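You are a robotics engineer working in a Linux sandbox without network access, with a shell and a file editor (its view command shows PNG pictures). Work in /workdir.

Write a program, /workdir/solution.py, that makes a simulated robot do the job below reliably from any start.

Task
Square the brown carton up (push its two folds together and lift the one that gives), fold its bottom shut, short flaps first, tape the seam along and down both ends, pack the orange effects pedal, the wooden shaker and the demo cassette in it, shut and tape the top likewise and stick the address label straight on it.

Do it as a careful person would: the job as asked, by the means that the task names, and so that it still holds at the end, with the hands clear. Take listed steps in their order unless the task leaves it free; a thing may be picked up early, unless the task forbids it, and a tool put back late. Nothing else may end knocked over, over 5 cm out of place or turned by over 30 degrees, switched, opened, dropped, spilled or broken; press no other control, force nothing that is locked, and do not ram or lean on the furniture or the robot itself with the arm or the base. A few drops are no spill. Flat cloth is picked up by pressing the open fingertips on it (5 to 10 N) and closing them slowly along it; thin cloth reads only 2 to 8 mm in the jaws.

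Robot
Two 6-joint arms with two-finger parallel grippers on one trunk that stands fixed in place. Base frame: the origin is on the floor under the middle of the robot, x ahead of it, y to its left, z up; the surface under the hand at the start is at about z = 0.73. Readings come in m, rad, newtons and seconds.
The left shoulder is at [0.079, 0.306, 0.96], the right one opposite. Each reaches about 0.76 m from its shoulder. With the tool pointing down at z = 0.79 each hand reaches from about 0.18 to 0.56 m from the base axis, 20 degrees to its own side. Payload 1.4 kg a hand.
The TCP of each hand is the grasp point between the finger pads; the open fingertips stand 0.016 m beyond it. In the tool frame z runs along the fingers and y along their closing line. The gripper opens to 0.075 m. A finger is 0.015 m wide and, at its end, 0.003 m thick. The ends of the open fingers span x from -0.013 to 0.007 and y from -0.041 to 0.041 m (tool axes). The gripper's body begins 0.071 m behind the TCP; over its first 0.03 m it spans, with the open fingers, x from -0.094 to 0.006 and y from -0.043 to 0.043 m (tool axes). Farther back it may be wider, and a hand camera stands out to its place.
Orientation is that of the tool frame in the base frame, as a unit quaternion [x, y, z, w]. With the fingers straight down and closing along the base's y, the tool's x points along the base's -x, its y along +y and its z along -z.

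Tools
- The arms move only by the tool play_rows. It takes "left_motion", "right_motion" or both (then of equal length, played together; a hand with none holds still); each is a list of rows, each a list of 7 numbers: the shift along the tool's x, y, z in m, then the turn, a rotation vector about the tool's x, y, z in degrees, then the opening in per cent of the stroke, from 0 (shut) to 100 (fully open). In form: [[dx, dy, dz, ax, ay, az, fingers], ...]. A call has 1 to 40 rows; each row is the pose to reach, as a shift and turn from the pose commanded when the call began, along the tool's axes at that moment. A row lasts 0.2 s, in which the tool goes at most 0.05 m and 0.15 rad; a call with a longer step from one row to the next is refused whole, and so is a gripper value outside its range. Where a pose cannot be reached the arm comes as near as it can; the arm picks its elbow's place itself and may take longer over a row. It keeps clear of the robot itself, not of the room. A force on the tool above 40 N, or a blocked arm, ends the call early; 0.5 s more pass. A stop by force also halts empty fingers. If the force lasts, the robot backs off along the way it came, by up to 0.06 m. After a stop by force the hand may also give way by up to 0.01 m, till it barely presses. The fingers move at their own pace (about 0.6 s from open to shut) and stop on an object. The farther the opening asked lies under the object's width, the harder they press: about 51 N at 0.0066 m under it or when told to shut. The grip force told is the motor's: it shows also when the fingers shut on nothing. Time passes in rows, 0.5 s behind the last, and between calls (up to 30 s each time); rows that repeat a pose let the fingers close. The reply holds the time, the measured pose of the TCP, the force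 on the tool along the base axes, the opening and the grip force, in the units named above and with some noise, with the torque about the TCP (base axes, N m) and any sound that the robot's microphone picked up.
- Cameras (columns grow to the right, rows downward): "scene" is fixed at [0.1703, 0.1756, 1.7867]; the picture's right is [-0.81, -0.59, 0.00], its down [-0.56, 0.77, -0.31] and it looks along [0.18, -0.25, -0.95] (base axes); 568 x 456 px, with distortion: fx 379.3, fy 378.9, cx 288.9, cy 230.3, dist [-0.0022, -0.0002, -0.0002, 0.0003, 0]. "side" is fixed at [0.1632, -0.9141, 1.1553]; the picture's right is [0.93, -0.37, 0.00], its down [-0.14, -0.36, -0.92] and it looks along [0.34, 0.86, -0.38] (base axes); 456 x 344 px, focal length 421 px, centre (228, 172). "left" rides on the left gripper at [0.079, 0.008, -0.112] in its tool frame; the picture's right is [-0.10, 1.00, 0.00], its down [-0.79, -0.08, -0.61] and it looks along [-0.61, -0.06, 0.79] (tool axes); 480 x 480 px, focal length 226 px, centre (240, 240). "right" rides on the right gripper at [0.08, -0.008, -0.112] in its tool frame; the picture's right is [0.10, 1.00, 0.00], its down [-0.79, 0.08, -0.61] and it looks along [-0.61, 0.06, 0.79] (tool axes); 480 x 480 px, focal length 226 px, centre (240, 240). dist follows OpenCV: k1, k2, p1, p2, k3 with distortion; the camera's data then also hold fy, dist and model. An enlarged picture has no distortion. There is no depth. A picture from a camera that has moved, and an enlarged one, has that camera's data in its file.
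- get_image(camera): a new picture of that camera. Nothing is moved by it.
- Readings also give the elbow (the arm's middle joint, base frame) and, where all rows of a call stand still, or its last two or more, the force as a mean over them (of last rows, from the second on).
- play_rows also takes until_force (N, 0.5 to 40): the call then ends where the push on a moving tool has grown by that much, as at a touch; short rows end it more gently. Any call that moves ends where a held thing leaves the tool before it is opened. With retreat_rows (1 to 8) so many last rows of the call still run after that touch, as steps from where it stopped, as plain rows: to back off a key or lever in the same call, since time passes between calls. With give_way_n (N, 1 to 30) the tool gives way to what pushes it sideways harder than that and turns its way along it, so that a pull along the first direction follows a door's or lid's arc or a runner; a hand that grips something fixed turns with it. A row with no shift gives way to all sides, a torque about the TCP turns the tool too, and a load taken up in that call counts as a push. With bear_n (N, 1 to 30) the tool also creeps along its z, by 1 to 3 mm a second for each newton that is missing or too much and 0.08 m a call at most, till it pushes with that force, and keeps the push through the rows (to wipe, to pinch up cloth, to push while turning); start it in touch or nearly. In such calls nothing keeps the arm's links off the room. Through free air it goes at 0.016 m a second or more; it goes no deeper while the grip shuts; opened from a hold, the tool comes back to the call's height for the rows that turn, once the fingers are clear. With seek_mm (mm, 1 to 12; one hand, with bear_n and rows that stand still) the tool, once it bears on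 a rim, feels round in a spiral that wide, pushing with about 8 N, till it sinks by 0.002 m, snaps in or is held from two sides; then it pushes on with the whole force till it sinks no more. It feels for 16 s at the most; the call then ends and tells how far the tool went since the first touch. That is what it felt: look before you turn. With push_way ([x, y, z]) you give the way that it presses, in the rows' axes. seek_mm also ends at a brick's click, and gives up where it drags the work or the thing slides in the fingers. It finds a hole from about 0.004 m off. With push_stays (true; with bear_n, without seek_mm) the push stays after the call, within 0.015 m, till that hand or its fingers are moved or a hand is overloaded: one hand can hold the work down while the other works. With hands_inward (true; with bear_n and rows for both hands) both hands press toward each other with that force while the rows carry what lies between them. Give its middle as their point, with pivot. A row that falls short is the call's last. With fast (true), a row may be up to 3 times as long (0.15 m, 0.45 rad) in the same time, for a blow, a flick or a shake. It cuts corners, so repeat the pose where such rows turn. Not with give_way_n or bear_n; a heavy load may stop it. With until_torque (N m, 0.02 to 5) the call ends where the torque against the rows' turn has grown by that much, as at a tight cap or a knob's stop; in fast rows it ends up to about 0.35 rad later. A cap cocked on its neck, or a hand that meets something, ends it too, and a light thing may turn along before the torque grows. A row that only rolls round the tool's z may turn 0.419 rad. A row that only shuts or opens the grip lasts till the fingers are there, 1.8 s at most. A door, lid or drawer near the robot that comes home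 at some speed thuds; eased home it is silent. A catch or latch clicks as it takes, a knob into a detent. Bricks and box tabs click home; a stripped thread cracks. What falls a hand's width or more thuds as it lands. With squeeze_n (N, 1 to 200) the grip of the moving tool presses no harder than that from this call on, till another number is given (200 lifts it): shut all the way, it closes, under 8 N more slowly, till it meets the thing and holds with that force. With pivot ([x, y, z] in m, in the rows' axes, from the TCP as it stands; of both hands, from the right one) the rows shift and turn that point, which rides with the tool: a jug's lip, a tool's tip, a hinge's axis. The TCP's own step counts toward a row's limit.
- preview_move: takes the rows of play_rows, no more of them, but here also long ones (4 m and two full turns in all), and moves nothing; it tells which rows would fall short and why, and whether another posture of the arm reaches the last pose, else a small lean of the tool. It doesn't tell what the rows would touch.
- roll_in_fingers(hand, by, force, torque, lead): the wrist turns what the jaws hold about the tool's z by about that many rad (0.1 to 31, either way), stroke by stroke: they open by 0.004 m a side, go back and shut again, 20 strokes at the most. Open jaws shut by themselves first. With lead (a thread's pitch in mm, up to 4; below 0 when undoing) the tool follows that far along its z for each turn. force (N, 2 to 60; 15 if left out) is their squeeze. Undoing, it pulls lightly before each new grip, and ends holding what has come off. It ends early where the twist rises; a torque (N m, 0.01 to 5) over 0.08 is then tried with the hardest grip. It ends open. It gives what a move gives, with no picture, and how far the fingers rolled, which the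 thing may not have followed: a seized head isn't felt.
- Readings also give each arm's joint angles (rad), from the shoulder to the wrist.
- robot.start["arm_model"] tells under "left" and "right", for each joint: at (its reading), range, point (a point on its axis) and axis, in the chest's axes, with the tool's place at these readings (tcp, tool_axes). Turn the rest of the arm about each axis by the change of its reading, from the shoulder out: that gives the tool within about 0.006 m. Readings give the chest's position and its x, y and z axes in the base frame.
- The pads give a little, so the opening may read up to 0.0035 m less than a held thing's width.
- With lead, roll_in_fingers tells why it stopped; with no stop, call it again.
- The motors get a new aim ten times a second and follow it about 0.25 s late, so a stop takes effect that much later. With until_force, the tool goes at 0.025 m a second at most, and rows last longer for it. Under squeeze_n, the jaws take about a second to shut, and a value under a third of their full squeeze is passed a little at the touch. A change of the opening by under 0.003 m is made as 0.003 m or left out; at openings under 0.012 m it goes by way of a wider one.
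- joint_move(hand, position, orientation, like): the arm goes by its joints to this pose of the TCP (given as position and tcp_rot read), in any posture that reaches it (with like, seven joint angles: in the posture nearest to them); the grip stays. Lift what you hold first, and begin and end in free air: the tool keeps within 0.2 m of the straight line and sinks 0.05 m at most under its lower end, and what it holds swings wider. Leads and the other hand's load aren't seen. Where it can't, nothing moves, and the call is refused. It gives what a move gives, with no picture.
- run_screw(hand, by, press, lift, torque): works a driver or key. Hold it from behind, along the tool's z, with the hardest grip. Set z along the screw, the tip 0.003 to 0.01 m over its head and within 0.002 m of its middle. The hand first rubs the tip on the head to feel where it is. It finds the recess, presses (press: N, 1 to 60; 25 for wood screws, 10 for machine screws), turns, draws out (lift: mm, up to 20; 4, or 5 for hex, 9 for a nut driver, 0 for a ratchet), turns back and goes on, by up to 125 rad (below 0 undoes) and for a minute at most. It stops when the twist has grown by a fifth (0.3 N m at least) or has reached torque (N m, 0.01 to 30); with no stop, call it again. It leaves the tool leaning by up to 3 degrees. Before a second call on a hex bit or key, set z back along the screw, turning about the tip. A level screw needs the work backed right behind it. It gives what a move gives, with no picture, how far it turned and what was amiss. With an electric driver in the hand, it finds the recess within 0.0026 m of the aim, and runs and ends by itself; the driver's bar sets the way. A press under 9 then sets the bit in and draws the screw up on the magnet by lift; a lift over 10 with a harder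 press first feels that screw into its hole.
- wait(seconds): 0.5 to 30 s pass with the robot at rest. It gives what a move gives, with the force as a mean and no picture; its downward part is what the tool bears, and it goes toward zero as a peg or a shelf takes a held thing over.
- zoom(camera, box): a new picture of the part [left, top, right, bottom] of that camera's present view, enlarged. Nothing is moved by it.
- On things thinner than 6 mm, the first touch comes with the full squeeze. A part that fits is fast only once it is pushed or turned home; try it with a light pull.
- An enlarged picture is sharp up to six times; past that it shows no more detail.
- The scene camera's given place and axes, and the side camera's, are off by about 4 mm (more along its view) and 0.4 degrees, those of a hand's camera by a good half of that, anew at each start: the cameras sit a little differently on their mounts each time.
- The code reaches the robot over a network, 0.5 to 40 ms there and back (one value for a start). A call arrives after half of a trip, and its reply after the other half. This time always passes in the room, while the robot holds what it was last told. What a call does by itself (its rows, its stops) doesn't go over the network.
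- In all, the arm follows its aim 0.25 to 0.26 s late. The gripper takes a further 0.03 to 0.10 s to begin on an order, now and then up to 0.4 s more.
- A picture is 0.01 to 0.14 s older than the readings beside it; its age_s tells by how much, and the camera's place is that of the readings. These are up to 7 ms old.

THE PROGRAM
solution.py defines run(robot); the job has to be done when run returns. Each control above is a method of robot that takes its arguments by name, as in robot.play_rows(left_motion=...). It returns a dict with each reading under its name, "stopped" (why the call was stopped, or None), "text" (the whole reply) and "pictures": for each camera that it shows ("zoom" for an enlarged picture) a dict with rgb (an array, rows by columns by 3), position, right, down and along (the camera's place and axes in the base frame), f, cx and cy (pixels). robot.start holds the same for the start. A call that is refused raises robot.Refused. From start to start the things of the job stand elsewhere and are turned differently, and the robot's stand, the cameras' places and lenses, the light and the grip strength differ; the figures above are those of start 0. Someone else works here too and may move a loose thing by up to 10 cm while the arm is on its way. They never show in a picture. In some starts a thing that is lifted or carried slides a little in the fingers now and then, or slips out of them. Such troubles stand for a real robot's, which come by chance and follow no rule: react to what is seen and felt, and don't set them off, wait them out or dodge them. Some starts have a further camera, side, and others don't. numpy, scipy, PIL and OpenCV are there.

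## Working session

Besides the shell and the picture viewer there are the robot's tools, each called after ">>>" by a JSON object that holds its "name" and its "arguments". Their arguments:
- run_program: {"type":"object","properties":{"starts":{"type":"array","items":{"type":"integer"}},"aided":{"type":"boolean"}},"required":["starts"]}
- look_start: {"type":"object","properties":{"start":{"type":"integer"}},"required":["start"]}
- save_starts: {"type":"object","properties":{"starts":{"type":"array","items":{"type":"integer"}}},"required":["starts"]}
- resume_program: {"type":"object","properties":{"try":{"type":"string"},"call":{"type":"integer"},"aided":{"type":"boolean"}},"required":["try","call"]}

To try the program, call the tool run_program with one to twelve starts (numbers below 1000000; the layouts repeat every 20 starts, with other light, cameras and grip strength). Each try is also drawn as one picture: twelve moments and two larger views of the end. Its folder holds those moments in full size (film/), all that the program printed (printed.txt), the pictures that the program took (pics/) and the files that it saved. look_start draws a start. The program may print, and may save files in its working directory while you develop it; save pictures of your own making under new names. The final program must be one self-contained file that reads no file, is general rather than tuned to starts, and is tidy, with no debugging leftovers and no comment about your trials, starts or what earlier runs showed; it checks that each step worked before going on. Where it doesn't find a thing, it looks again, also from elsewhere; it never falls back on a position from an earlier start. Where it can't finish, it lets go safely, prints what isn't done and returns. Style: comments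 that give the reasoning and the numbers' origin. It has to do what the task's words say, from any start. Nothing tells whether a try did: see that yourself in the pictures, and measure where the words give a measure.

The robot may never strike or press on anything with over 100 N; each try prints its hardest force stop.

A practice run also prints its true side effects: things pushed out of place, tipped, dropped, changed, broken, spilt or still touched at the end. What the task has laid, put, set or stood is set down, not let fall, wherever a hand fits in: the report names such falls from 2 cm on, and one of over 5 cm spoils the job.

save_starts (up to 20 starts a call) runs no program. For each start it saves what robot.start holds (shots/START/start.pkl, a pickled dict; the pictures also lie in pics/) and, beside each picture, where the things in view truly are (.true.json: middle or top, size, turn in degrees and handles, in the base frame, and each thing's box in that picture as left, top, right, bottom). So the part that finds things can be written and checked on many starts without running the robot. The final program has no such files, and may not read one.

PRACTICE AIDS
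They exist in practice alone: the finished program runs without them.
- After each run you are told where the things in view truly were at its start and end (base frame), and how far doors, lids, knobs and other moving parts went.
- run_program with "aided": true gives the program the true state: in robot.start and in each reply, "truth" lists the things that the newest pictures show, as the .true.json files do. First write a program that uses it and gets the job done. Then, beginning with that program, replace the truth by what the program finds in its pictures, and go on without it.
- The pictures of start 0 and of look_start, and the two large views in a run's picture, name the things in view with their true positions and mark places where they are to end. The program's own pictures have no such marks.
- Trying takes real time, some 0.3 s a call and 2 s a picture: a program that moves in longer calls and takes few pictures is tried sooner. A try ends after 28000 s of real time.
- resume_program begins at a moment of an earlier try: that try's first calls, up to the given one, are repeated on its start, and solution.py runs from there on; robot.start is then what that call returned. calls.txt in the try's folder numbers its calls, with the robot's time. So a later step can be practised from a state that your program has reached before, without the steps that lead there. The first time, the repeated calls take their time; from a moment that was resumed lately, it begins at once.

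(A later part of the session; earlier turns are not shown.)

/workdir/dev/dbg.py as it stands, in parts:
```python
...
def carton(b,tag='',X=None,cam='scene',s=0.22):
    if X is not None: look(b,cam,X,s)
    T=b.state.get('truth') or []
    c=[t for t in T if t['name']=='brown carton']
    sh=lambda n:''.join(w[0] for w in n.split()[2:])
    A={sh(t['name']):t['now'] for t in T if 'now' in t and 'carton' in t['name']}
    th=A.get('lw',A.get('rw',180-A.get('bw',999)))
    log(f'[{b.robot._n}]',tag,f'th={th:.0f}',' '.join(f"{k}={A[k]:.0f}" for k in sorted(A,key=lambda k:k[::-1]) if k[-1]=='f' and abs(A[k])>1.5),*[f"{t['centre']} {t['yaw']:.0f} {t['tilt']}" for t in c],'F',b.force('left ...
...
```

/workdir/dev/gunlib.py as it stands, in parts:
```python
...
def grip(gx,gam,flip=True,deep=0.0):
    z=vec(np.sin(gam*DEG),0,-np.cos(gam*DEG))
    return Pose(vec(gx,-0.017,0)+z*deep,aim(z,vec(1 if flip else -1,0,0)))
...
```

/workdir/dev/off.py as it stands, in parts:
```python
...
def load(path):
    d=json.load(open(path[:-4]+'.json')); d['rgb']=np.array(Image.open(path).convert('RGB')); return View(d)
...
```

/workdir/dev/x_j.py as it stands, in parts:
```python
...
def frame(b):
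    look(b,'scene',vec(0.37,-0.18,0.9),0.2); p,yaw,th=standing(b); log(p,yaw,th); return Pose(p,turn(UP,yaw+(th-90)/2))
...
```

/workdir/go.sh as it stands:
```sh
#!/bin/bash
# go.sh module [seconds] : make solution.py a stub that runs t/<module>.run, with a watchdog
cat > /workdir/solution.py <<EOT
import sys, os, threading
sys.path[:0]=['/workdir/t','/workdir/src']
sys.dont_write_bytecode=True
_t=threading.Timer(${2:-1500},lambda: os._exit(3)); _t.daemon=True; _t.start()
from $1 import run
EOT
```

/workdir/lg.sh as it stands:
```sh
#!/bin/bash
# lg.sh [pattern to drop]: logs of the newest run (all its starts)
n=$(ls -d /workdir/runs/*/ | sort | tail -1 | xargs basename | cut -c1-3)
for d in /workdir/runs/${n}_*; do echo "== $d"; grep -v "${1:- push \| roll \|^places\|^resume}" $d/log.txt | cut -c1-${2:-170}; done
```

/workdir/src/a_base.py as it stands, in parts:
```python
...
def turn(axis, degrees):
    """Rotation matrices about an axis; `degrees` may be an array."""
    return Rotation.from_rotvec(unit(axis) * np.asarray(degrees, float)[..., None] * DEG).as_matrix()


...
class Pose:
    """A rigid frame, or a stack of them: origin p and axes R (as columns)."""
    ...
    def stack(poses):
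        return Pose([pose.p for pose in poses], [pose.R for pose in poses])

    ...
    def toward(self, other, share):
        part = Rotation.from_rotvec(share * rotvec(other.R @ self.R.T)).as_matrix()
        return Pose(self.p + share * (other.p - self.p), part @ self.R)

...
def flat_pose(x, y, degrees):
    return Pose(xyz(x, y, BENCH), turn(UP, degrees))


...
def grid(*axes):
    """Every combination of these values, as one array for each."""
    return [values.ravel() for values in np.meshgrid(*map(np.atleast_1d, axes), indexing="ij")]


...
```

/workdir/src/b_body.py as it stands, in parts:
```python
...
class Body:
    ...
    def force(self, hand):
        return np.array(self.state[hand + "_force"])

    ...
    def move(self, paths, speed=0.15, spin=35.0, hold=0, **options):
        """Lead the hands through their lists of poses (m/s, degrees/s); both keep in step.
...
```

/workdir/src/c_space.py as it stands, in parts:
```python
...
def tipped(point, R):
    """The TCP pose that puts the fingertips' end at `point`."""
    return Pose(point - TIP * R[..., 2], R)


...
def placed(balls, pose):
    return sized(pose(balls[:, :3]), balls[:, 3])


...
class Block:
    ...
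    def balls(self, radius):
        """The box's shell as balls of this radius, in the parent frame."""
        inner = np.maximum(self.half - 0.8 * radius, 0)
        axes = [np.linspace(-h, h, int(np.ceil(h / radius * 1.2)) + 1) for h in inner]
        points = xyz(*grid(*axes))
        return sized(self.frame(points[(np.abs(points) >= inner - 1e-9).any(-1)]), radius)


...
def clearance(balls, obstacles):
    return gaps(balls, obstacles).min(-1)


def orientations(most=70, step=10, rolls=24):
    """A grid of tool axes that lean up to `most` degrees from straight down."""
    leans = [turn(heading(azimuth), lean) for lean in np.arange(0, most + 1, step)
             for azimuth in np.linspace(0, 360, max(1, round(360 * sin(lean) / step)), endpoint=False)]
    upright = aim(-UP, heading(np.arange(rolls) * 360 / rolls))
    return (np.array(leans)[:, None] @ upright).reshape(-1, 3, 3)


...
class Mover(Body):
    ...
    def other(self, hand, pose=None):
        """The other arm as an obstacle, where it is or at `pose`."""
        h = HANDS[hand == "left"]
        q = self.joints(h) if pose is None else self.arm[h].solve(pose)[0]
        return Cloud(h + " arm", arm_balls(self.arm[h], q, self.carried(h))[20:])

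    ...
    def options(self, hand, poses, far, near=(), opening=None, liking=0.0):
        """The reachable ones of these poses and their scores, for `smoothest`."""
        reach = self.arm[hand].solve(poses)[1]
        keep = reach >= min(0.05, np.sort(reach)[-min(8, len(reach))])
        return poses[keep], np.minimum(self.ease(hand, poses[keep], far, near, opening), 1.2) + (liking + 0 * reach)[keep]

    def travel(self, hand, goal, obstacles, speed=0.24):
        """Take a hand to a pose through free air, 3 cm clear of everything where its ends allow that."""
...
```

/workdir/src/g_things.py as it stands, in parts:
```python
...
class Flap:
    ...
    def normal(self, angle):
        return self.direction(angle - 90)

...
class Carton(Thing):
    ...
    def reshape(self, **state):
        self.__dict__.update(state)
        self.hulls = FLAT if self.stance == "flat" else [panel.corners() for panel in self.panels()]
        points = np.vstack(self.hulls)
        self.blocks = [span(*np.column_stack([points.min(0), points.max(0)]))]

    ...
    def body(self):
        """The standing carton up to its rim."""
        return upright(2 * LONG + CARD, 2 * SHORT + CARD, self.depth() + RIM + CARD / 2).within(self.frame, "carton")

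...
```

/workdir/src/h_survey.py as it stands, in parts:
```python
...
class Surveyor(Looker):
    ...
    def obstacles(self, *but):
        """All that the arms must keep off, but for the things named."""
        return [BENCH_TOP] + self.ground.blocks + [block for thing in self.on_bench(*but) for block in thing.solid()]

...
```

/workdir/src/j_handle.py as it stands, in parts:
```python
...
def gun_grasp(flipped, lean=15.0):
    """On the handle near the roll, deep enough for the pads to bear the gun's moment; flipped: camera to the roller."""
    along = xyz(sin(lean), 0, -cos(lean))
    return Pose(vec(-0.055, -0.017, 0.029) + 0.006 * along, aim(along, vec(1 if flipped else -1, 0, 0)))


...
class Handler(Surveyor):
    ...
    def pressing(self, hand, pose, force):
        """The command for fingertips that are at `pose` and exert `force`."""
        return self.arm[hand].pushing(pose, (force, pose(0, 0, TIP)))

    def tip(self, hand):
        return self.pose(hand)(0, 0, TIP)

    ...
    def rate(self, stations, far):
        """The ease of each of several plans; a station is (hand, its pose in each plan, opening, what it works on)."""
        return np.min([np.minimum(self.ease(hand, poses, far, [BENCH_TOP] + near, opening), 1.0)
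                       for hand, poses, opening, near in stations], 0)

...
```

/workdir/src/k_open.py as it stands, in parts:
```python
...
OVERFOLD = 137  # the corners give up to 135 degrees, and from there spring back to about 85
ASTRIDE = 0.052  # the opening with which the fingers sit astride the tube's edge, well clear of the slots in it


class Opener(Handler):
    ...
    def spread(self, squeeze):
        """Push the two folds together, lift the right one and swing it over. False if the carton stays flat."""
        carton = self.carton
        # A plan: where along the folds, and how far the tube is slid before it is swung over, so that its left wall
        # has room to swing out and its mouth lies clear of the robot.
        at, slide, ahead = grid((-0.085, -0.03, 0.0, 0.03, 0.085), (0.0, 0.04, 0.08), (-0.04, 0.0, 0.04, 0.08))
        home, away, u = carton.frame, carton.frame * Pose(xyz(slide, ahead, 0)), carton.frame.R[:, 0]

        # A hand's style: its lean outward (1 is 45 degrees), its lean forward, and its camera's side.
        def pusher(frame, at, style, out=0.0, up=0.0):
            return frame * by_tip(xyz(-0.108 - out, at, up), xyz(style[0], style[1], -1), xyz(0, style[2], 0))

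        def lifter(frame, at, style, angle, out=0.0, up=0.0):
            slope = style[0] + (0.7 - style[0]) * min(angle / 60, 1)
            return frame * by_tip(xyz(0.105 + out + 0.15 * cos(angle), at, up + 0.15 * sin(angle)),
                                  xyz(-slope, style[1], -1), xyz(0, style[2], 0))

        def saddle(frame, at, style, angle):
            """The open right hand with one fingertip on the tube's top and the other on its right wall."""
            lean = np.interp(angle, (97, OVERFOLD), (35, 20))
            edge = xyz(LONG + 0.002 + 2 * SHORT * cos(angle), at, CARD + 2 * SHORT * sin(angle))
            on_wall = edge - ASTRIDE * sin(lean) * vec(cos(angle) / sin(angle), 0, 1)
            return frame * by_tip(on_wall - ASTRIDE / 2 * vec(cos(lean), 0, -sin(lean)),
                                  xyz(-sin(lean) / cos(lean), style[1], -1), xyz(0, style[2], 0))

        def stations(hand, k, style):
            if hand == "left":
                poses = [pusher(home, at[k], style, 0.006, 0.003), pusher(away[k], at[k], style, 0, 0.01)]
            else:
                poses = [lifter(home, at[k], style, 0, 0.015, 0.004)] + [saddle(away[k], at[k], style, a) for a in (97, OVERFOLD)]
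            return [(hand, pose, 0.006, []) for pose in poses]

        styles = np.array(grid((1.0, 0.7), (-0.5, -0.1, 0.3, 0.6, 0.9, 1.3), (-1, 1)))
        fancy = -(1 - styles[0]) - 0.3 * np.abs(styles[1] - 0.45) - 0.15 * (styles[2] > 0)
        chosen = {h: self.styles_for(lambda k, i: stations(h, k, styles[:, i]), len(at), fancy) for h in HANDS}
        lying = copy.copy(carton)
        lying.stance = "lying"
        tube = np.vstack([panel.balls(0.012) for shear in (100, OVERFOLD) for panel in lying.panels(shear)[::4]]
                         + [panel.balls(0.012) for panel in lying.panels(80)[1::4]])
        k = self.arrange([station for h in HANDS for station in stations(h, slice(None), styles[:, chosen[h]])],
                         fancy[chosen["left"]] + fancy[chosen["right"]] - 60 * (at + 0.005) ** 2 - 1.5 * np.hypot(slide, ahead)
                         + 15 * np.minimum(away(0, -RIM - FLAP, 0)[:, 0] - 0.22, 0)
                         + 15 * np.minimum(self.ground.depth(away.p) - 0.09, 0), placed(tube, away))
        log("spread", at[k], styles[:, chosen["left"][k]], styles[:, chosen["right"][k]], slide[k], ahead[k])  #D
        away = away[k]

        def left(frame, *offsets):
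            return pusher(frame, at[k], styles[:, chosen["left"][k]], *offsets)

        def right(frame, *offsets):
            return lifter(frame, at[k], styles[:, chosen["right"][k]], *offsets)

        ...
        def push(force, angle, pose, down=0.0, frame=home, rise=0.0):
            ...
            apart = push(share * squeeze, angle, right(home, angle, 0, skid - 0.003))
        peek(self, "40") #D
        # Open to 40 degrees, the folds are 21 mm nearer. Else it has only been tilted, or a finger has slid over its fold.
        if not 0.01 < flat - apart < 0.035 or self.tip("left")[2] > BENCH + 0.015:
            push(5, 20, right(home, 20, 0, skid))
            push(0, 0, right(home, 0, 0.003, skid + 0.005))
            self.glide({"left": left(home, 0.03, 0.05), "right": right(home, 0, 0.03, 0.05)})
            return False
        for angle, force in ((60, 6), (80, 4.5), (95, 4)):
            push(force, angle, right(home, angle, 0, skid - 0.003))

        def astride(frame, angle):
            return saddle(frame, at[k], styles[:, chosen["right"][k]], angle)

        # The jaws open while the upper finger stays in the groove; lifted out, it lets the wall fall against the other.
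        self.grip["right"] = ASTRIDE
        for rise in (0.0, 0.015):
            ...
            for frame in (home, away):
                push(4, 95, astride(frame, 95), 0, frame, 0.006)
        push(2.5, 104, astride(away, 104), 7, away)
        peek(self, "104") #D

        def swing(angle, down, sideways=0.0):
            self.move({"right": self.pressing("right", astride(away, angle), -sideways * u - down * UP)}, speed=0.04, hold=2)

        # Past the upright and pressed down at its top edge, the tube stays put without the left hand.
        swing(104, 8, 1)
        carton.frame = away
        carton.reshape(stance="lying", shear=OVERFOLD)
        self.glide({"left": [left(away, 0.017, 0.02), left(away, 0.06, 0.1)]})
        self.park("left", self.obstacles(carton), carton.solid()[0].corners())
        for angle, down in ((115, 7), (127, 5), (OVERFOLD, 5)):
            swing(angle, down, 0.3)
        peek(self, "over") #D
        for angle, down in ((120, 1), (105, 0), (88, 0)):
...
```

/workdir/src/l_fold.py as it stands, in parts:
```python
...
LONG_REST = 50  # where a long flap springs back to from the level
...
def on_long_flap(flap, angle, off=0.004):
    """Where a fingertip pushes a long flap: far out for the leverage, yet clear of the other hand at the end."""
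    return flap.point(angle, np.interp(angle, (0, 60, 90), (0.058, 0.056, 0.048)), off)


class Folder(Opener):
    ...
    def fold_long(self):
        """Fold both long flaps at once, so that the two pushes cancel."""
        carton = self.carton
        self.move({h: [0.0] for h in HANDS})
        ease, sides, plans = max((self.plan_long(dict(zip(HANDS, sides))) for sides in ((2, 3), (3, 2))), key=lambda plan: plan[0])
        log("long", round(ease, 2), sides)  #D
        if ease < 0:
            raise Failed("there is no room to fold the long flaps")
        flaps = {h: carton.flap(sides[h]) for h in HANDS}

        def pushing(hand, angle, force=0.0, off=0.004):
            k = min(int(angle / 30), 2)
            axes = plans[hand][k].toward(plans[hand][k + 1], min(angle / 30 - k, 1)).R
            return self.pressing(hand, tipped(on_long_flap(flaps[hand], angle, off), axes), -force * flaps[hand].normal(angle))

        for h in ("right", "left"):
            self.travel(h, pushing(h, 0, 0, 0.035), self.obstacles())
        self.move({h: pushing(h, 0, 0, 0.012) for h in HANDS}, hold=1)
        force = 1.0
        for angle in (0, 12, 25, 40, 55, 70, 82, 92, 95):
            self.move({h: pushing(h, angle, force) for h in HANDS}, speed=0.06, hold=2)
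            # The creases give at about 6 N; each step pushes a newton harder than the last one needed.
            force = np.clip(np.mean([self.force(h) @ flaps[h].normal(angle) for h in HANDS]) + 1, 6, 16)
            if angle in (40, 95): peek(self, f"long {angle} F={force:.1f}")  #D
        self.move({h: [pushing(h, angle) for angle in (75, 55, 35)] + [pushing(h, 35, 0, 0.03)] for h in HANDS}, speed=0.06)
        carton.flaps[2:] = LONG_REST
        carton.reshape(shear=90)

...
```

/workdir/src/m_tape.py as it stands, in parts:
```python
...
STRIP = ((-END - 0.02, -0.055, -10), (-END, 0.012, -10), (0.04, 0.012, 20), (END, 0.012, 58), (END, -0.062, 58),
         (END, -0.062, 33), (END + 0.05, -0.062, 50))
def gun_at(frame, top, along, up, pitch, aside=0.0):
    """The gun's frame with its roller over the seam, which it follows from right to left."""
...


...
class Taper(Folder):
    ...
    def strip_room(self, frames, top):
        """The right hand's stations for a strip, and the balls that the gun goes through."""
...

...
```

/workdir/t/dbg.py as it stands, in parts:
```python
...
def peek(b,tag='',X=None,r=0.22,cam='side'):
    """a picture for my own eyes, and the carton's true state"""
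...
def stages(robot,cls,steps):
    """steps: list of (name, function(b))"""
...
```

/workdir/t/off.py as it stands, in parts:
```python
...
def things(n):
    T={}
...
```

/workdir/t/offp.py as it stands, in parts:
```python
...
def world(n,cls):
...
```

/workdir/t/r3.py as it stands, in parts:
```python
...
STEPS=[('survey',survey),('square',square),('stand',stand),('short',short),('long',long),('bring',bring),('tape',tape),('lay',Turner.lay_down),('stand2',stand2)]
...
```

View /workdir/v/a.png

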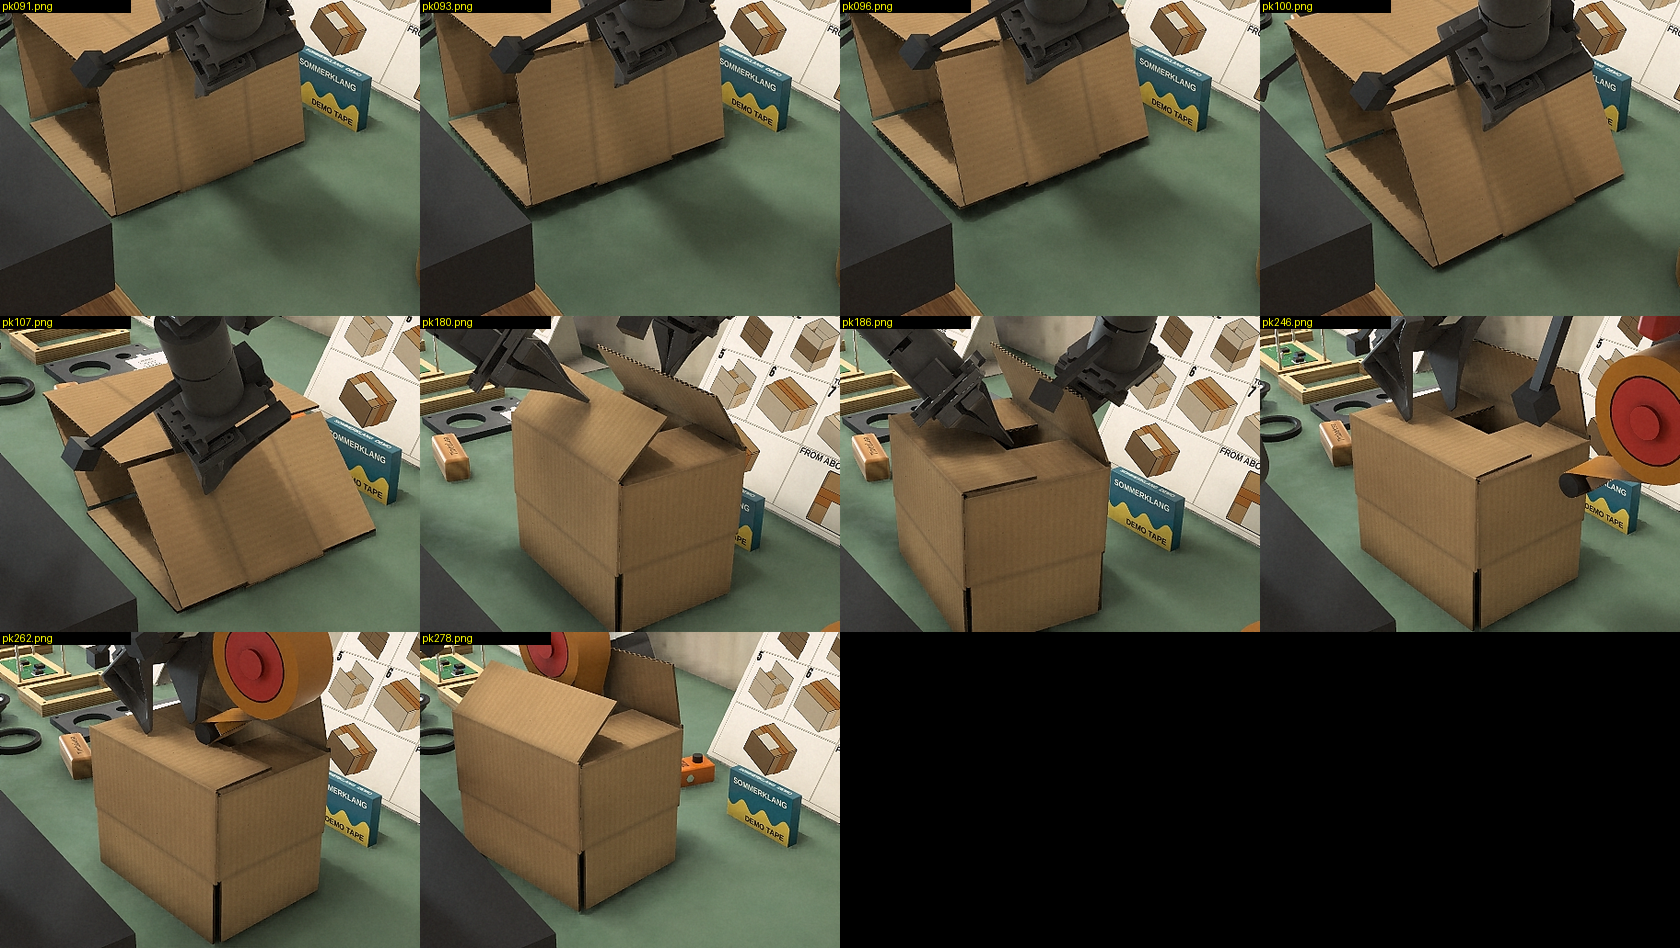

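```bash
cd /workdir; cat dev/x_l.py | head -70; cat runs/069_start9/marks.txt
```

```text
from x_j import *
PHIS=(0,30,60,90)
def rad(phi): return np.interp(phi,[0,60,90],[0.058,0.056,0.048])
def plan_pair(b,K,rim):
    box=Block('box',Pose(K(0,0,rim/2),K.R),(0.216,0.156,rim)); c=[]
    for sg in (1,-1):
        sides={'left':sg*Y,'right':-sg*Y}
        def plan(h,other=None):
            o=[]
            for k,phi in enumerate(PHIS):
                far=B+([b.other(h,other[k])] if other else [])
                o.append(b.options(h,tipped(onflap(K,sides[h],rim,phi,rad(phi))[0],GRID),far,[box]+[panel(K,y,rim,phi) for y in (Y,-Y)],0,liking=0.15*(GRID[:,1,2]*(1 if h=='right' else -1))))
            return smoothest(o)
        L_,sl=plan('left'); R_,sr=plan('right',L_); L_,sl=plan('left',R_)
        c.append((min(sl,sr),sides,{'left':L_,'right':R_})); log(sg,round(sl,2),round(sr,2))
    c.sort(key=lambda x:-x[0])
    for h in HANDS: describe(b,h,c[0][2][h])
    return c[0][1],{h:track(PHIS,c[0][2][h]) for h in HANDS}
def pair(b,S):
    K=frame(b); rim=0.178; sides,Rof=plan_pair(b,K,rim); Mx=K(0,0,0.2)
    def at(h,phi,F=0,off=0.004):
        p,n=onflap(K,sides[h],rim,phi,rad(phi),off=off); return push(b,h,tipped(p,Rof[h](phi)),-F*n)
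    b.move({h:[0] for h in HANDS})
    for h in ('right','left'): b.travel(h,at(h,0,0,0.035),B+tube(K,rim))
    b.move({h:[at(h,0,0,0.012)] for h in HANDS},hold=1)
    F=1
    for phi in (0,12,25,40,55,70,82,92,95):
        b.move({h:at(h,phi,F) for h in HANDS},speed=0.06,hold=2); carton(b,f'phi {phi} F {F:.1f}',Mx,'side',0.16)
        F=np.clip(np.mean([b.force(h)@onflap(K,sides[h],rim,phi,0)[1] for h in HANDS])+1,6,16)
    b.move({h:[at(h,x,0) for x in (75,55,35)]+[at(h,35,0,0.03)] for h in HANDS},speed=0.06); carton(b,'free',Mx,'side',0.16)
    for h in HANDS: b.travel(h,HOME[h],B+tube(K,rim))
STEPS=[square,over,stand3,short1,short2,pair]
def run(robot): stages(robot,STEPS)
if __name__=='__main__':
    from off import Fake
    b=Mover(Fake(9)); import x_f; log=x_f.log=print; b.grip={h:0 for h in HANDS}
    K=Pose((0.376,-0.175,0.73),turn(UP,-96))
    plan_pair(b,K,0.178)
square 113 164.30_1.6647_0.8545
stand 124 199.00_1.6637_0.8337
short 171 258.30_1.6637_0.9252
long 191 300.30_1.7175_1.0116
bring 212 347.50_1.7164_0.9328
```

```bash
cd /workdir; ls dev; grep -n "def " dev/x_[m-r].py | cut -c1-140; sed -n 1,200p dev/x_q.py | cut -c1-260 | head -70
```

```text
a_base.py
b_body.py
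c_space.py
dbg.py
gunlib.py
off.py
stage.py
t1.py
t2.py
x_cal.py
x_cal2.py
x_data.py
x_e.py
x_f.py
x_fr.py
x_g.py
x_grip.py
x_gunlook.py
x_h.py
x_i.py
x_j.py
x_k.py
x_l.py
x_m.py
x_n.py
x_o.py
x_p.py
x_q.py
x_r.py
x_s.py
x_sq.py
x_t2.py
x_tape.py
y_cal.py
y_cal2.py
y_cal3.py
y_cal4.py
y_cal5.py
y_cal6.py
y_err.py
y_reach.py
y_reach2.py
y_tape.py
y_w.py
dev/x_m.py:5:def boxblock(K,rim,extra=0.05): return [Block('tube',Pose(K(0,0,(rim+extra)/2),K.R),(0.216,0.156,rim+extra))]
dev/x_m.py:6:def spin(b,S):
dev/x_m.py:15:def getgun(b,S):
dev/x_m.py:29:def run(robot): stages(robot,STEPS)
dev/x_n.py:3:def holder(b,K,u0,rim=RIM,w=0.06):
dev/x_n.py:11:def gat(b,S,s,z,psi,F=(0,0),lat=0):
dev/x_n.py:15:def see(b,S,tag,s=0.1,cam='side'):
dev/x_n.py:20:def hold(b,S):
dev/x_n.py:26:def wall(b,S):
dev/x_n.py:35:def run(robot): stages(robot,STEPS)
dev/x_o.py:2:def gunlog(b,tag,pic=True):
dev/x_o.py:7:def picks(b,S):
dev/x_o.py:16:def run(robot): stages(robot,STEPS)
dev/x_p.py:2:def roller(b,S):
dev/x_p.py:4:def top(b,S):
dev/x_p.py:12:def h2plan(b,S):
dev/x_p.py:18:def swap(b,S):
dev/x_p.py:22:def end(b,S):
dev/x_p.py:34:def run(robot): stages(robot,STEPS)
dev/x_q.py:2:def cut(b,S):
dev/x_q.py:11:def run(robot): stages(robot,STEPS)
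dev/x_r.py:2:def putgun(b,S):
dev/x_r.py:14:def twisting(options,axes,wanted):
dev/x_r.py:29:def plan_flip(b,K,K2,spot,sg):
dev/x_r.py:43:def flip(b,S):
dev/x_r.py:48:    def at(h,k,F,w=0.4): return push(b,h,Ps[h][k],-E[h]*F*frames[k].R[:,0]+w*UP)
dev/x_r.py:49:    def show(tag,k):
dev/x_r.py:57:def run(robot): stages(robot,STEPS)
from x_p import *
def cut(b,S):
    go=lambda *a,hold=2,**k: b.move({'right':gat(b,S,*a,**k)},speed=0.04,spin=15,hold=hold)
    s,z=roller(b,S); X=S.K(-0.11,0,RIM-0.04)
    for psi in (45,33):
        go(s,z,psi,(-3,0))
    see(b,S,f'psi {psi}',0.1,'scene')
    go(s+0.03,z,45); go(s+0.05,z,50,lat=-0.04); see(b,S,'away',0.12,'scene'); handlook(b,'left',X,0.08)
    go(s+0.05,z+0.02,50,lat=-0.09); see(b,S,'away',0.12,'scene'); handlook(b,'left',X,0.08); look(b,'side',X,0.15)
STEPS=STEPS+[cut]
def run(robot): stages(robot,STEPS)
```

```bash
cd /workdir; cut -c1-280 dev/x_p.py; cat > t/p4.py <<'E'
from offp import *
from n_turn import *
b=world(9,Turner); c=b.carton; gun=b.things['tape gun']; tool=gun_grasp(True)
b.load['right']=placed(np.vstack([k.balls(min(k.half.min(),0.016)) for k in gun.blocks]),tool.inv()); b.grip['right']=0.022
axes=orientations()
for top,sealed in ((0.179,False),(0.105,True)):
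  for pl in ((0.44,-0.17,-76),(0.40,-0.26,-81),(0.40,-0.12,-70)):
    c.frame=flat_pose(*pl); c.reshape(stance='standing',sealed=sealed,flaps=np.full(4,90.),shear=90)
    far=[BENCH_TOP]+[b.other('left',gun_at(c.frame,top,*p)*tool) for p in ((-0.03,0.012,-5),)+STRIP[2:6]]
    print(top,pl)
    for v in (0.065,-0.065):
        print('  ',v,[round(b.options('left',tipped(c.frame(-a,v,top),axes),far,[c.body()],0.0)[1].max(),2) for a in (-0.09,-0.05,0,0.03,0.06,0.09)])
E
cd t; timeout 200 python3 p4.py
```

```text
from x_n import *
def roller(b,S):
    x=S.K.inv()((b.pose('right')*S.g.inv())(ROLLER)); return -x[0],x[2]-RIM
def top(b,S):
    go=lambda *a,hold=1,**k: b.move({'right':gat(b,S,*a,**k)},speed=0.04,spin=15,hold=hold)
    go(-0.14,-0.055,-10); go(-0.12,-0.055,-10,(2,0),hold=2); go(-0.116,-0.055,-10,(4,0),hold=2); see(b,S,'press',0.07); sw=roller(b,S)[0]
    z=-0.012; go(sw,z,-10,(4,0))
    while roller(b,S)[0]<sw+0.022 and z<0.03:
        z+=0.003; go(sw+max(z,0),z,-10,(4,0)); log(round(z,3),np.round(roller(b,S),4))
    see(b,S,'over',0.07); s,zt=roller(b,S); S.zt=zt; S.sw=sw
    for s,F in zip(np.linspace(s+0.01,-0.03,3),(3,5,5)): go(s,zt,-5,(2,-F),hold=2); see(b,S,'top')
def h2plan(b,S):
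    K=S.K; t=-K.R[:,0]; c=[]
    far=B+[b.other('left',gun(K(-s,0,RIM+z),t,psi)*S.g) for s,z,psi in ((-0.03,0.012,-5),(0.05,0.012,25),(0.11,0.012,55),(0.12,-0.055,58),(0.13,-0.055,20))]
    for s in (0.0,0.03,0.06,0.09):
        Ps,sc=b.options('left',tipped(K(-s,0.06,RIM),GRID),far,boxblock(K,RIM,0),0); i=sc.argmax(); c.append((sc[i],s,Ps[i]))
    c.sort(key=lambda x:-x[0]); log([np.round(x[:2],2) for x in c]); describe(b,'left',[c[0][2]]); return c[0][2]
def swap(b,S):
    K=S.K; h='left'; P=h2plan(b,S)
    Q=tipped(K(-0.03,0,RIM),S.Rh); b.move({h:[Q,Q.moved(0.04*UP-0.02*K.R[:,0])]},speed=0.06); see(b,S,'released',0.16)
    b.move({h:[0]}); b.travel(h,P.moved(0.03*UP),B+boxblock(K,RIM,0)); b.move({h:[P,push(b,h,P,-14*UP)]},speed=0.06,hold=1); see(b,S,'H2',0.2)
def end(b,S):
    go=lambda *a,hold=1,**k: b.move({'right':gat(b,S,*a,**k)},speed=0.04,spin=15,hold=hold)
    zt=roller(b,S)[1]; se=S.sw+0.012+0.2167
    for s,psi in ((0.04,20),(0.07,45),(se-0.012,58)): go(s,zt,psi,(1.5,-5),hold=2); see(b,S,'top')
    zt=roller(b,S)[1]
    while roller(b,S)[1]>zt-0.008 and s<se+0.04:
        s+=0.006; go(s,zt,58,(1.5,-4)); log(round(s,3),np.round(roller(b,S),4))
    s,z=roller(b,S); look(b,'scene',S.K(-0.1,0,RIM),0.1)
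    go(s,zt-0.024,58,(-2,0)); see(b,S,'wall',0.1,'scene'); s,z=roller(b,S)
    for z in (-0.03,-0.055): go(s,z,58,(-4,-1)); see(b,S,'wall',0.1,'scene')
    S.se=s
STEPS=STEPS[:-1]+[top,swap,end]
def run(robot): stages(robot,STEPS)
if __name__=='__main__':
    import glob; b,S,*_=pickle.load(open(sorted(glob.glob('/workdir/ck/223*'))[0],'rb')); import x_f; log=x_f.log=print; h2plan(b,S)
0.179 (0.44, -0.17, -76)
   0.065 [np.float64(-1.47), np.float64(-1.47), np.float64(-1.37), np.float64(-1.24), np.float64(-1.23), np.float64(-0.96)]
   -0.065 [np.float64(-0.79), np.float64(-0.8), np.float64(-0.81), np.float64(-0.81), np.float64(-0.82), np.float64(-0.75)]
0.179 (0.4, -0.26, -81)
   0.065 [np.float64(-1.69), np.float64(-1.49), np.float64(-1.37), np.float64(-1.1), np.float64(-0.83), np.float64(-0.46)]
   -0.065 [np.float64(-0.5), np.float64(-0.37), np.float64(-0.62), np.float64(-0.26), np.float64(-0.35), np.float64(-0.43)]
0.179 (0.4, -0.12, -70)
   0.065 [np.float64(-1.32), np.float64(-1.11), np.float64(-0.84), np.float64(-0.62), np.float64(-0.51), np.float64(-0.28)]
   -0.065 [np.float64(-1.44), np.float64(-1.33), np.float64(-1.21), np.float64(-1.09), np.float64(-0.93), np.float64(-0.88)]
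0.105 (0.44, -0.17, -76)
   0.065 [np.float64(-1.47), np.float64(-1.36), np.float64(-1.22), np.float64(-0.8), np.float64(-0.59), np.float64(-0.27)]
   -0.065 [np.float64(-1.16), np.float64(-1.09), np.float64(-1.07), np.float64(-1.1), np.float64(-1.0), np.float64(-0.9)]
0.105 (0.4, -0.26, -81)
   0.065 [np.float64(-1.93), np.float64(-1.55), np.float64(-1.38), np.float64(-1.18), np.float64(-0.9), np.float64(-0.44)]
   -0.065 [np.float64(-0.87), np.float64(-0.69), np.float64(-0.77), np.float64(-0.6), np.float64(-0.6), np.float64(-0.65)]
0.105 (0.4, -0.12, -70)
   0.065 [np.float64(-0.94), np.float64(-0.73), np.float64(-0.3), np.float64(0.05), np.float64(0.2), np.float64(0.46)]
   -0.065 [np.float64(-1.36), np.float64(-1.1), np.float64(-0.82), np.float64(-0.85), np.float64(-0.8), np.float64(-0.66)]
```

```bash
cd /workdir; cat > t/p4.py <<'E'
from offp import *
from n_turn import *
b=world(9,Turner); c=b.carton; gun=b.things['tape gun']; tool=gun_grasp(True)
b.load['right']=placed(np.vstack([k.balls(min(k.half.min(),0.016)) for k in gun.blocks]),tool.inv()); b.grip['right']=0.022
axes=orientations(80,12,16)
for top,sealed in ((0.179,False),(0.105,True)):
 for yaw in (-76,-65,-55,-45):
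  print('top',top,'yaw',yaw)
  for x in (0.36,0.42,0.48):
   row=[]
   for y in (-0.3,-0.24,-0.18,-0.12,-0.06):
    c.frame=flat_pose(x,y,yaw); c.reshape(stance='standing',sealed=sealed,flaps=np.full(4,90.),shear=90)
    st,sw=b.strip_room(Pose.stack([c.frame]),top); b.load['right'],L=np.zeros((0,4)),b.load['right']
    e=min(b.rate(st,[])[0],clearance(sw,b.trunk)[0]/0.03); b.load['right']=L
    far=[BENCH_TOP]+[b.other('left',gun_at(c.frame,top,*p)*tool) for p in STRIP[3:6]]
    s=[(b.options('left',tipped(c.frame(-a,0.04,top),axes),far,[c.body()],0.0)[1].max(),a) for a in (-0.03,0.03,0.08)]
    row.append('%5.2f/%5.2f@%3d'%(e,max(s)[0],1000*max(s)[1]))
   print('  ',x,*row,flush=True)
E
cd t; time timeout 550 python3 p4.py
```

```text
top 0.179 yaw -76
   0.36  0.66/-0.11@ 80  0.68/-0.50@ 80  0.61/-0.56@ 80  0.56/-0.84@ 80 -0.09/-1.05@-30
   0.42  1.00/-0.31@ 80  1.00/-0.78@ 80  0.95/-1.07@ 80  0.85/-1.23@ 80  0.13/-1.21@ 80
   0.48  1.00/-0.83@ 80  1.00/-0.91@ 80  1.00/-1.14@ 80  1.00/-1.42@ 80 -0.89/-1.45@ 30
top 0.179 yaw -65
   0.36  0.38/ 0.55@ 80  0.13/ 0.55@ 80  0.02/ 0.46@ 80 -0.10/ 0.47@ 80 -0.20/-0.21@ 80
   0.42  0.99/ 0.20@ 80  1.00/ 0.14@ 80  1.00/-0.20@ 80  0.91/-0.22@ 80  0.75/-0.46@ 80
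   0.48  1.00/ 0.00@ 80  1.00/-0.10@ 80  1.00/-0.46@ 80  1.00/-0.84@ 80  1.00/-1.01@ 80
top 0.179 yaw -55
   0.36 -1.19/ 0.63@ 30 -1.16/ 0.71@-30 -1.13/ 0.85@ 30 -0.97/ 0.63@ 30 -0.96/ 0.48@ 80
   0.42  0.55/ 0.50@ 80  0.90/ 0.57@ 30  0.52/ 0.56@ 80  0.40/ 0.55@ 80  0.18/ 0.49@ 80
   0.48  0.77/ 0.34@ 80  1.00/ 0.50@ 80  1.00/ 0.20@ 80  1.00/-0.12@ 80  1.00/-0.09@ 80
top 0.179 yaw -45
   0.36 -0.16/ 0.63@ 80 -1.24/ 0.89@-30 -2.33/ 1.20@-30 -2.00/ 1.20@-30 -1.86/ 0.88@ 30
   0.42  0.09/ 0.56@ 80 -0.13/ 0.63@ 30 -0.16/ 0.82@-30 -0.21/ 0.92@ 30 -0.30/ 0.59@ 30
   0.48 -1.10/ 0.53@ 80  0.58/ 0.56@ 80  1.00/ 0.59@-30  1.00/ 0.59@ 30  0.87/ 0.56@ 80
top 0.105 yaw -76
   0.36  0.29/-0.22@ 80  0.29/ 0.18@ 80  0.29/ 0.29@ 80  0.29/-0.59@ 80  0.07/-0.99@ 80
   0.42  1.00/-0.58@ 80  1.00/-0.55@ 80  0.95/-0.37@ 80  0.85/-0.64@ 80  0.77/-0.55@ 30
   0.48  1.00/-0.86@ 80  1.00/-1.05@ 80  1.00/-1.07@ 80  1.00/-0.81@ 80  0.28/-0.70@ 80
top 0.105 yaw -65
   0.36 -0.91/ 0.58@ 30 -0.91/ 0.58@ 30 -0.91/ 0.58@ 30 -0.91/ 0.53@ 80 -0.91/-0.01@ 80
   0.42  0.54/ 0.32@ 80  0.54/ 0.42@ 80  0.54/ 0.53@ 80  0.54/ 0.53@ 80  0.54/-0.19@ 80
   0.48  0.80/-0.07@ 80  1.00/-0.24@ 80  1.00/-0.19@ 80  1.00/-0.02@ 80  1.00/-0.46@ 80
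top 0.105 yaw -55
   0.36 -1.19/ 0.60@ 30 -1.18/ 0.76@ 30 -1.18/ 0.96@-30 -1.18/ 0.76@ 30 -1.18/ 0.57@ 30
   0.42  0.18/ 0.56@ 30  0.18/ 0.60@ 30  0.18/ 0.62@-30  0.18/ 0.61@ 30  0.18/ 0.51@ 30
   0.48  0.26/ 0.50@ 80  0.71/ 0.50@ 80  0.81/ 0.51@ 80  0.87/ 0.57@ 30  0.90/ 0.50@ 80
top 0.105 yaw -45
   0.36 -1.18/ 0.69@ 30 -1.25/ 0.99@ 30 -2.33/ 1.20@-30 -2.00/ 1.20@-30 -1.86/ 0.88@ 30
   0.42 -0.46/ 0.56@ 30 -0.46/ 0.69@-30 -0.46/ 0.99@-30 -0.46/ 1.19@-30 -0.46/ 0.69@ 30
   0.48 -0.43/ 0.55@ 80  0.16/ 0.56@ 30  0.47/ 0.61@ 30  0.47/ 0.69@-30  0.47/ 0.67@ 30
real	0m40.079s
user	0m40.191s
sys	0m0.080s
```

```bash
cd /workdir; python3 - <<'E'
p='src/k_open.py'; s=open(p).read()
s=s.replace('''ASTRIDE = 0.052  # the opening with which the fingers sit astride the tube's edge, well clear of the slots in it
''','')
a=s.index("        def saddle("); b=s.index("        def stations(hand")
s=s[:a]+s[b:]
s=s.replace("[saddle(away[k], at[k], style, a) for a in (97, OVERFOLD)]","[lifter(away[k], at[k], style, a) for a in (90, OVERFOLD)]")
s=s.replace("grid((-0.085, -0.03, 0.0, 0.03, 0.085), (0.0, 0.04, 0.08), (-0.04, 0.0, 0.04, 0.08))","grid((-0.022, 0.004, 0.03), (0.0, 0.03, 0.06, 0.09), (-0.04, 0.0, 0.04, 0.08))")
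s=s.replace("- 60 * (at + 0.005) ** 2 - 1.5","- 5 * np.abs(at - 0.004) - 1.5")
s=s.replace("""        # A plan: where along the folds, and how far""","""        # A plan: where along the folds (on the walls: a fingertip would wedge in the slots between the flaps), and how far""")
a=s.index("        for angle, force in ((60, 6), (80, 4.5), (95, 4)):"); b=s.index("        # Past the upright and pressed")
s=s[:a]+'''        for angle, force in ((60, 6), (80, 4.5), (92, 4)):
            push(force, angle, right(home, angle, 0, skid - 0.003))
        if slide[k] or ahead[k]:
            for frame in (home, away):
                push(4, 92, right(frame, 92), 0, frame, 0.006)
        push(2.5, 102, right(away, 102), 5, away)
        peek(self, "104") #D

        def swing(angle, down, sideways=0.0):
            self.move({"right": self.pressing("right", right(away, angle, 0.002, 0.003), -sideways * u - down * UP)}, speed=0.04, hold=2)
            log(now(self), "push", down, angle, np.round(away.inv()(self.tip("right")), 3), np.round(self.force("right") @ home.R, 1))  #D

'''+s[b:]
s=s.replace("swing(104, 8, 1)","swing(106, 7, 1.5)")
open(p,'w').write(s)

p='src/l_fold.py'; s=open(p).read()
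a=s.index("        def pushing(hand, angle, force=0.0, off=0.004):"); b=s.index("        carton.flaps[2:] = LONG_REST")
s=s[:a]+'''        def tool(hand, angle, off=0.003):
            k = min(int(angle / 30), 2)
            return tipped(on_long_flap(flaps[hand], angle, off), plans[hand][k].toward(plans[hand][k + 1], min(angle / 30 - k, 1)).R)

        for h in ("right", "left"):
            self.travel(h, tool(h, 0, 0.035), self.obstacles())
        self.move({h: tool(h, 0, 0.012) for h in HANDS}, hold=1)
        # If one flap got ahead, the other hand would drag the carton along. So each fingertip is kept on its arc by
        # giving it the force that it lacks: the arm yields about 6 mm to a newton sideways and half that downward.
        forces, before = {h: -1.0 * flaps[h].normal(0) for h in HANDS}, 0
        for angle in (0, 7, 15, 25, 35, 45, 55, 67, 80, 91):
            forces, before = {h: turn(flaps[h].along, before - angle) @ forces[h] for h in HANDS}, angle
            for _ in range(3):
                self.move({h: self.pressing(h, tool(h, angle), forces[h]) for h in HANDS}, speed=0.06, hold=1)
                lags = {h: tool(h, angle)(0, 0, TIP) - self.tip(h) for h in HANDS}
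                forces = {h: np.clip(forces[h] + lags[h] / vec(0.006, 0.006, 0.0035), -14, 14) for h in HANDS}
                log(now(self), "push", angle, [(np.round(1000 * lags[h] @ carton.frame.R), np.round(forces[h] @ carton.frame.R, 1)) for h in HANDS])  #D
                if max(np.linalg.norm(lag) for lag in lags.values()) < 0.005:
                    break
            if angle in (25, 55, 91): peek(self, f"long {angle}")  #D
        self.move({h: [tool(h, angle) for angle in (75, 55, 35)] + [tool(h, 35, 0.03)] for h in HANDS}, speed=0.06)
'''+s[b:]
open(p,'w').write(s)
E
cat > t/r4.py <<'E'
from r3 import *
def run(robot): stages(robot,Dev,STEPS[:5])
E
./go.sh r4
```

```text
(no output)
```

>>> {"name": "resume_program", "arguments": {"try": "069_start9", "call": 171, "aided": true}}

```text
start 9: the program ran to its end; ended at 314 s after 36 calls; force stops 0; side effects: none; picture: runs/070_start9/film.png
truly, at the start (base frame, m): brown carton middle [0.375, -0.185, 0.732], turned -90.0 degrees; orange effects pedal middle [0.564, -0.095, 0.749], turned -102.0 degrees; brown carton inside top [0.33, -0.185, 0.808], turned -90.0 degrees; wooden shaker middle [0.364, 0.108, 0.748], turned -13.0 degrees; demo cassette middle [0.565, -0.26, 0.765], turned -88.0 degrees; address label middle [0.5, 0.055, 0.805], turned -90.0 degrees; woofer middle [0.315, 0.365, 0.759], turned -90.0 degrees; brass thumb nut middle [0.295, 0.463, 0.737], turned -90.0 degrees; brass thumb nut middle [0.35, 0.463, 0.737], turned -90.0 degrees; woofer ring middle [0.315, 0.245, 0.735], turned -90.0 degrees; plywood frame middle [0.49, 0.385, 0.742], turned 0.0 degrees; brown carton left bottom flap middle [0.29, -0.155, 0.738], turned to 0.0 degrees (shut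 90.0, open 0.0); brown carton front bottom flap middle [0.286, -0.185, 0.732], turned to 0.0 degrees (shut 90.0, open 0.0); brown carton left wall middle [0.375, -0.155, 0.738], turned to 2.0 degrees (shut 90.0, open 0.0); brown carton back bottom flap middle [0.286, -0.335, 0.741], turned to 0.0 degrees (shut 90.0, open 0.0); brown carton back wall middle [0.375, -0.335, 0.741], turned to 178.0 degrees (shut 90.0, open 0.0)
truly, at the end (base frame, m): brown carton middle [0.329, -0.239, 0.856], turned -96.0 degrees; orange effects pedal middle [0.564, -0.095, 0.749], turned -102.0 degrees; brown carton inside top [0.405, -0.248, 0.901], turned -96.0 degrees; wooden shaker middle [0.364, 0.108, 0.748], turned -13.0 degrees; demo cassette middle [0.565, -0.26, 0.765], turned -88.0 degrees; address label middle [0.5, 0.055, 0.805], turned -90.0 degrees; brown carton front bottom flap middle [0.358, -0.243, 0.931], turned to 50.6 degrees (shut 90.0, open 0.0); brown carton right bottom flap middle [0.398, -0.318, 0.905], turned to 88.0 degrees (shut 90.0, open 0.0); brown carton back bottom flap middle [0.453, -0.257, 0.933], turned to 47.8 degrees (shut 90.0, open 0.0); brown carton left bottom flap middle [0.412, -0.181, 0.905], turned to 88.1 degrees (shut 90.0, open 0.0); brown carton right wall middle [0.393, -0.356, 0.856], turned to 88.6 degrees (shut 90.0, open 0.0); brown carton left wall middle [0.417, -0.143, 0.856], turned to 88.6 degrees (shut 90.0, open 0.0); brown carton back wall middle [0.481, -0.26, 0.856], turned to 91.4 degrees (shut 90.0, open 0.0); brown carton front top flap middle [0.33, -0.239, 0.768], turned to 2.0 degrees (shut 90.0, open 0.0); woofer middle [0.315, 0.365, 0.759], turned -90.0 degrees; brown carton right top flap middle [0.393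, -0.356, 0.772], turned to -0.0 degrees (shut 90.0, open 0.0)
truly, parts that move: brown carton left bottom flap turns from 90 (shut) to 0 (open) degrees: 0 at the start, 0 to 162 on the way, 88.1 at the end; brown carton front bottom flap turns from 90 (shut) to 0 (open) degrees: 0 at the start, 0 to 90.3 on the way, 50.6 at the end; brown carton left wall turns from 90 (shut) to 0 (open) degrees: 2 at the start, 2 to 135 on the way, 88.6 at the end; brown carton back bottom flap turns from 90 (shut) to 0 (open) degrees: 0 at the start, -4.5 to 88.6 on the way, 47.8 at the end; brown carton back wall turns from 90 (shut) to 0 (open) degrees: 178 at the start, 45 to 178 on the way, 91.4 at the end; brown carton right bottom flap turns from 90 (shut) to 0 (open) degrees: -0 at the start, -0.4 to 160.8 on the way, 88 at the end; brown carton right wall turns from 90 (shut) to 0 (open) degrees: 2 at the start, 2 to 135 on the way, 88.6 at the end; brown carton left top flap turns from 90 (shut) to 0 (open) degrees: 0 at the start, 0 to 0.5 on the way, 0.5 at the end
```

```bash
cd /workdir; ./lg.sh "^places\| roll " 200 | sed 's/array//g'
```

```text
== /workdir/runs/070_start9
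resume /workdir/ck/258.30_1.6637_0.9252.pkl 258.30_1.6636_0.9252
long 0.41 {'left': 2, 'right': 3}
[176 t=276] push 0 [(([-1.,  5., -3.]), ([-0.2,  1.9, -0.7])), (([ 2., -3.,  9.]), ([ 0.3, -1.5,  2.6]))]
[177 t=277] push 0 [(([ 1.,  3., -0.]), ([-0.1,  2.4, -0.8])), (([ 1., -3.,  4.]), ([ 0.5, -2.1,  3.6]))]
[178 t=278] push 0 [(([1., 2., 1.]), ([ 0. ,  2.7, -0.4])), (([ 0., -3.,  1.]), ([ 0.5, -2.6,  3.9]))]
[179 t=280] push 7 [(([1., 6., 2.]), ([ 0.1,  3.7, -0.2])), (([-0., -4.,  0.]), ([ 0.4, -3.7,  3.7]))]
[180 t=280] push 7 [(([1., 3., 0.]), ([ 0.3,  4.3, -0.1])), (([ 0., -2., -0.]), ([ 0.5, -4.1,  3.6]))]
[181 t=282] push 15 [(([0., 7., 0.]), ([ 0.3,  5.3, -0.6])), (([-1., -4., -1.]), ([ 0.3, -5.2,  2.6]))]
[182 t=283] push 15 [(([ 0.,  5., -0.]), ([ 0.4,  6.2, -0.7])), (([ 0., -4., -1.]), ([ 0.4, -5.8,  2.4]))]
[183 t=284] push 15 [(([0., 3., 0.]), ([ 0.4,  6.8, -0.7])), (([-0., -4., -1.]), ([ 0.4, -6.5,  2.2]))]
[184 t=285] push 25 [(([ 0.,  3., -4.]), ([ 0.5,  7.1, -3. ])), (([ 1., -6., -2.]), ([ 0.6, -7.8,  0.5]))]
[185 t=286] push 25 [(([ 3., -1.,  3.]), ([ 1. ,  6.8, -2.1])), (([-1.,  3.,  2.]), ([ 0.4, -7.3,  1.1]))]
[186 t=286] peek long 25 th=88 bbf=17 fbf=41 lbf=88 rbf=86 ftf=5 [0.327, -0.239, 0.856] -97 87
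[187 t=287] push 35 [(([2., 1., 5.]), ([ 1.3,  6.6, -1.9])), (([-1., -1.,  2.]), ([ 0.2, -7.7,  0.3]))]
[188 t=288] push 35 [(([ 2., -1.,  2.]), ([ 1.6,  6.4, -1.4])), (([-1., -0.,  2.]), ([ 0.2, -7.7,  0.8]))]
[189 t=289] push 45 [(([ 1., -3., -3.]), ([ 1.7,  5.6, -3.4])), (([ 4., 21.,  3.]), ([ 0.9, -4.2,  0.2]))]
[190 t=290] push 45 [(([ 1., -4., -3.]), ([ 1.8,  5. , -4.2])), (([ 3., 16.,  2.]), ([ 1.3, -1.5,  0.9]))]
[191 t=292] push 45 [(([ 0., -4., -2.]), ([ 1.9,  4.4, -4.9])), (([-1., -3.,  2.]), ([ 1.1, -2. ,  1.4]))]
[192 t=293] push 55 [(([-0.,  2., -1.]), ([ 1.8,  3.8, -5.9])), (([-1., -8., -0.]), ([ 1. , -3.6,  0.9]))]
[193 t=294] push 55 [(([-0.,  1.,  2.]), ([ 1.8,  4. , -5.3])), (([ 1., -1., -0.]), ([ 1.2, -3.8,  0.8]))]
[194 t=294] peek long 55 th=89 bbf=48 fbf=62 lbf=89 rbf=88 btf=2 ftf=5 [0.327, -0.239, 0.856] -96 90
[195 t=295] push 67 [(([-1.,  3.,  6.]), ([ 1.7,  3.3, -4.4])), (([ 0., -3., -3.]), ([ 1.2, -4.3, -0.9]))]
[196 t=296] push 67 [(([ 1., -1.,  3.]), ([ 1.8,  3.2, -3.4])), (([-0.,  2., -2.]), ([ 1.2, -3.9, -1.4]))]
[197 t=298] push 80 [(([-1., -1., -7.]), ([ 1.6,  2.2, -6.2])), (([ 0.,  2., -2.]), ([ 1.2, -3.1, -2.8]))]
[198 t=299] push 80 [(([ 0., -0.,  3.]), ([ 1.6,  2.2, -5.3])), (([0., 3., 1.]), ([ 1.3, -2.7, -2.4]))]
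[199 t=300] push 91 [(([-1., -0., -0.]), ([ 1.4,  1.1, -5.6])), (([0., 5., 0.]), ([ 1.3, -1.3, -2.8]))]
[200 t=301] push 91 [(([-1., -1., -0.]), ([ 1.2,  1. , -5.7])), (([0., 5., 2.]), ([ 1.3, -0.5, -2.3]))]
[201 t=302] push 91 [(([-1., -1., -0.]), ([ 1.1,  0.8, -5.7])), (([0., 5., 2.]), ([ 1.4,  0.3, -1.6]))]
[202 t=302] peek long 91 th=89 bbf=89 fbf=90 lbf=90 rbf=90 ftf=6 [0.325, -0.239, 0.856] -96 90
[206 t=312] track 0.98 [  0.406  -0.25  -96.249] 87 [90. 90. 50. 50.] | true th=89 bbf=48 fbf=51 lbf=88 rbf=88 ftf=2 [0.329, -0.239, 0.856] -96 90 err [1. 1. 1.] -0.2
MARK long call 207 t=314 real 42
```

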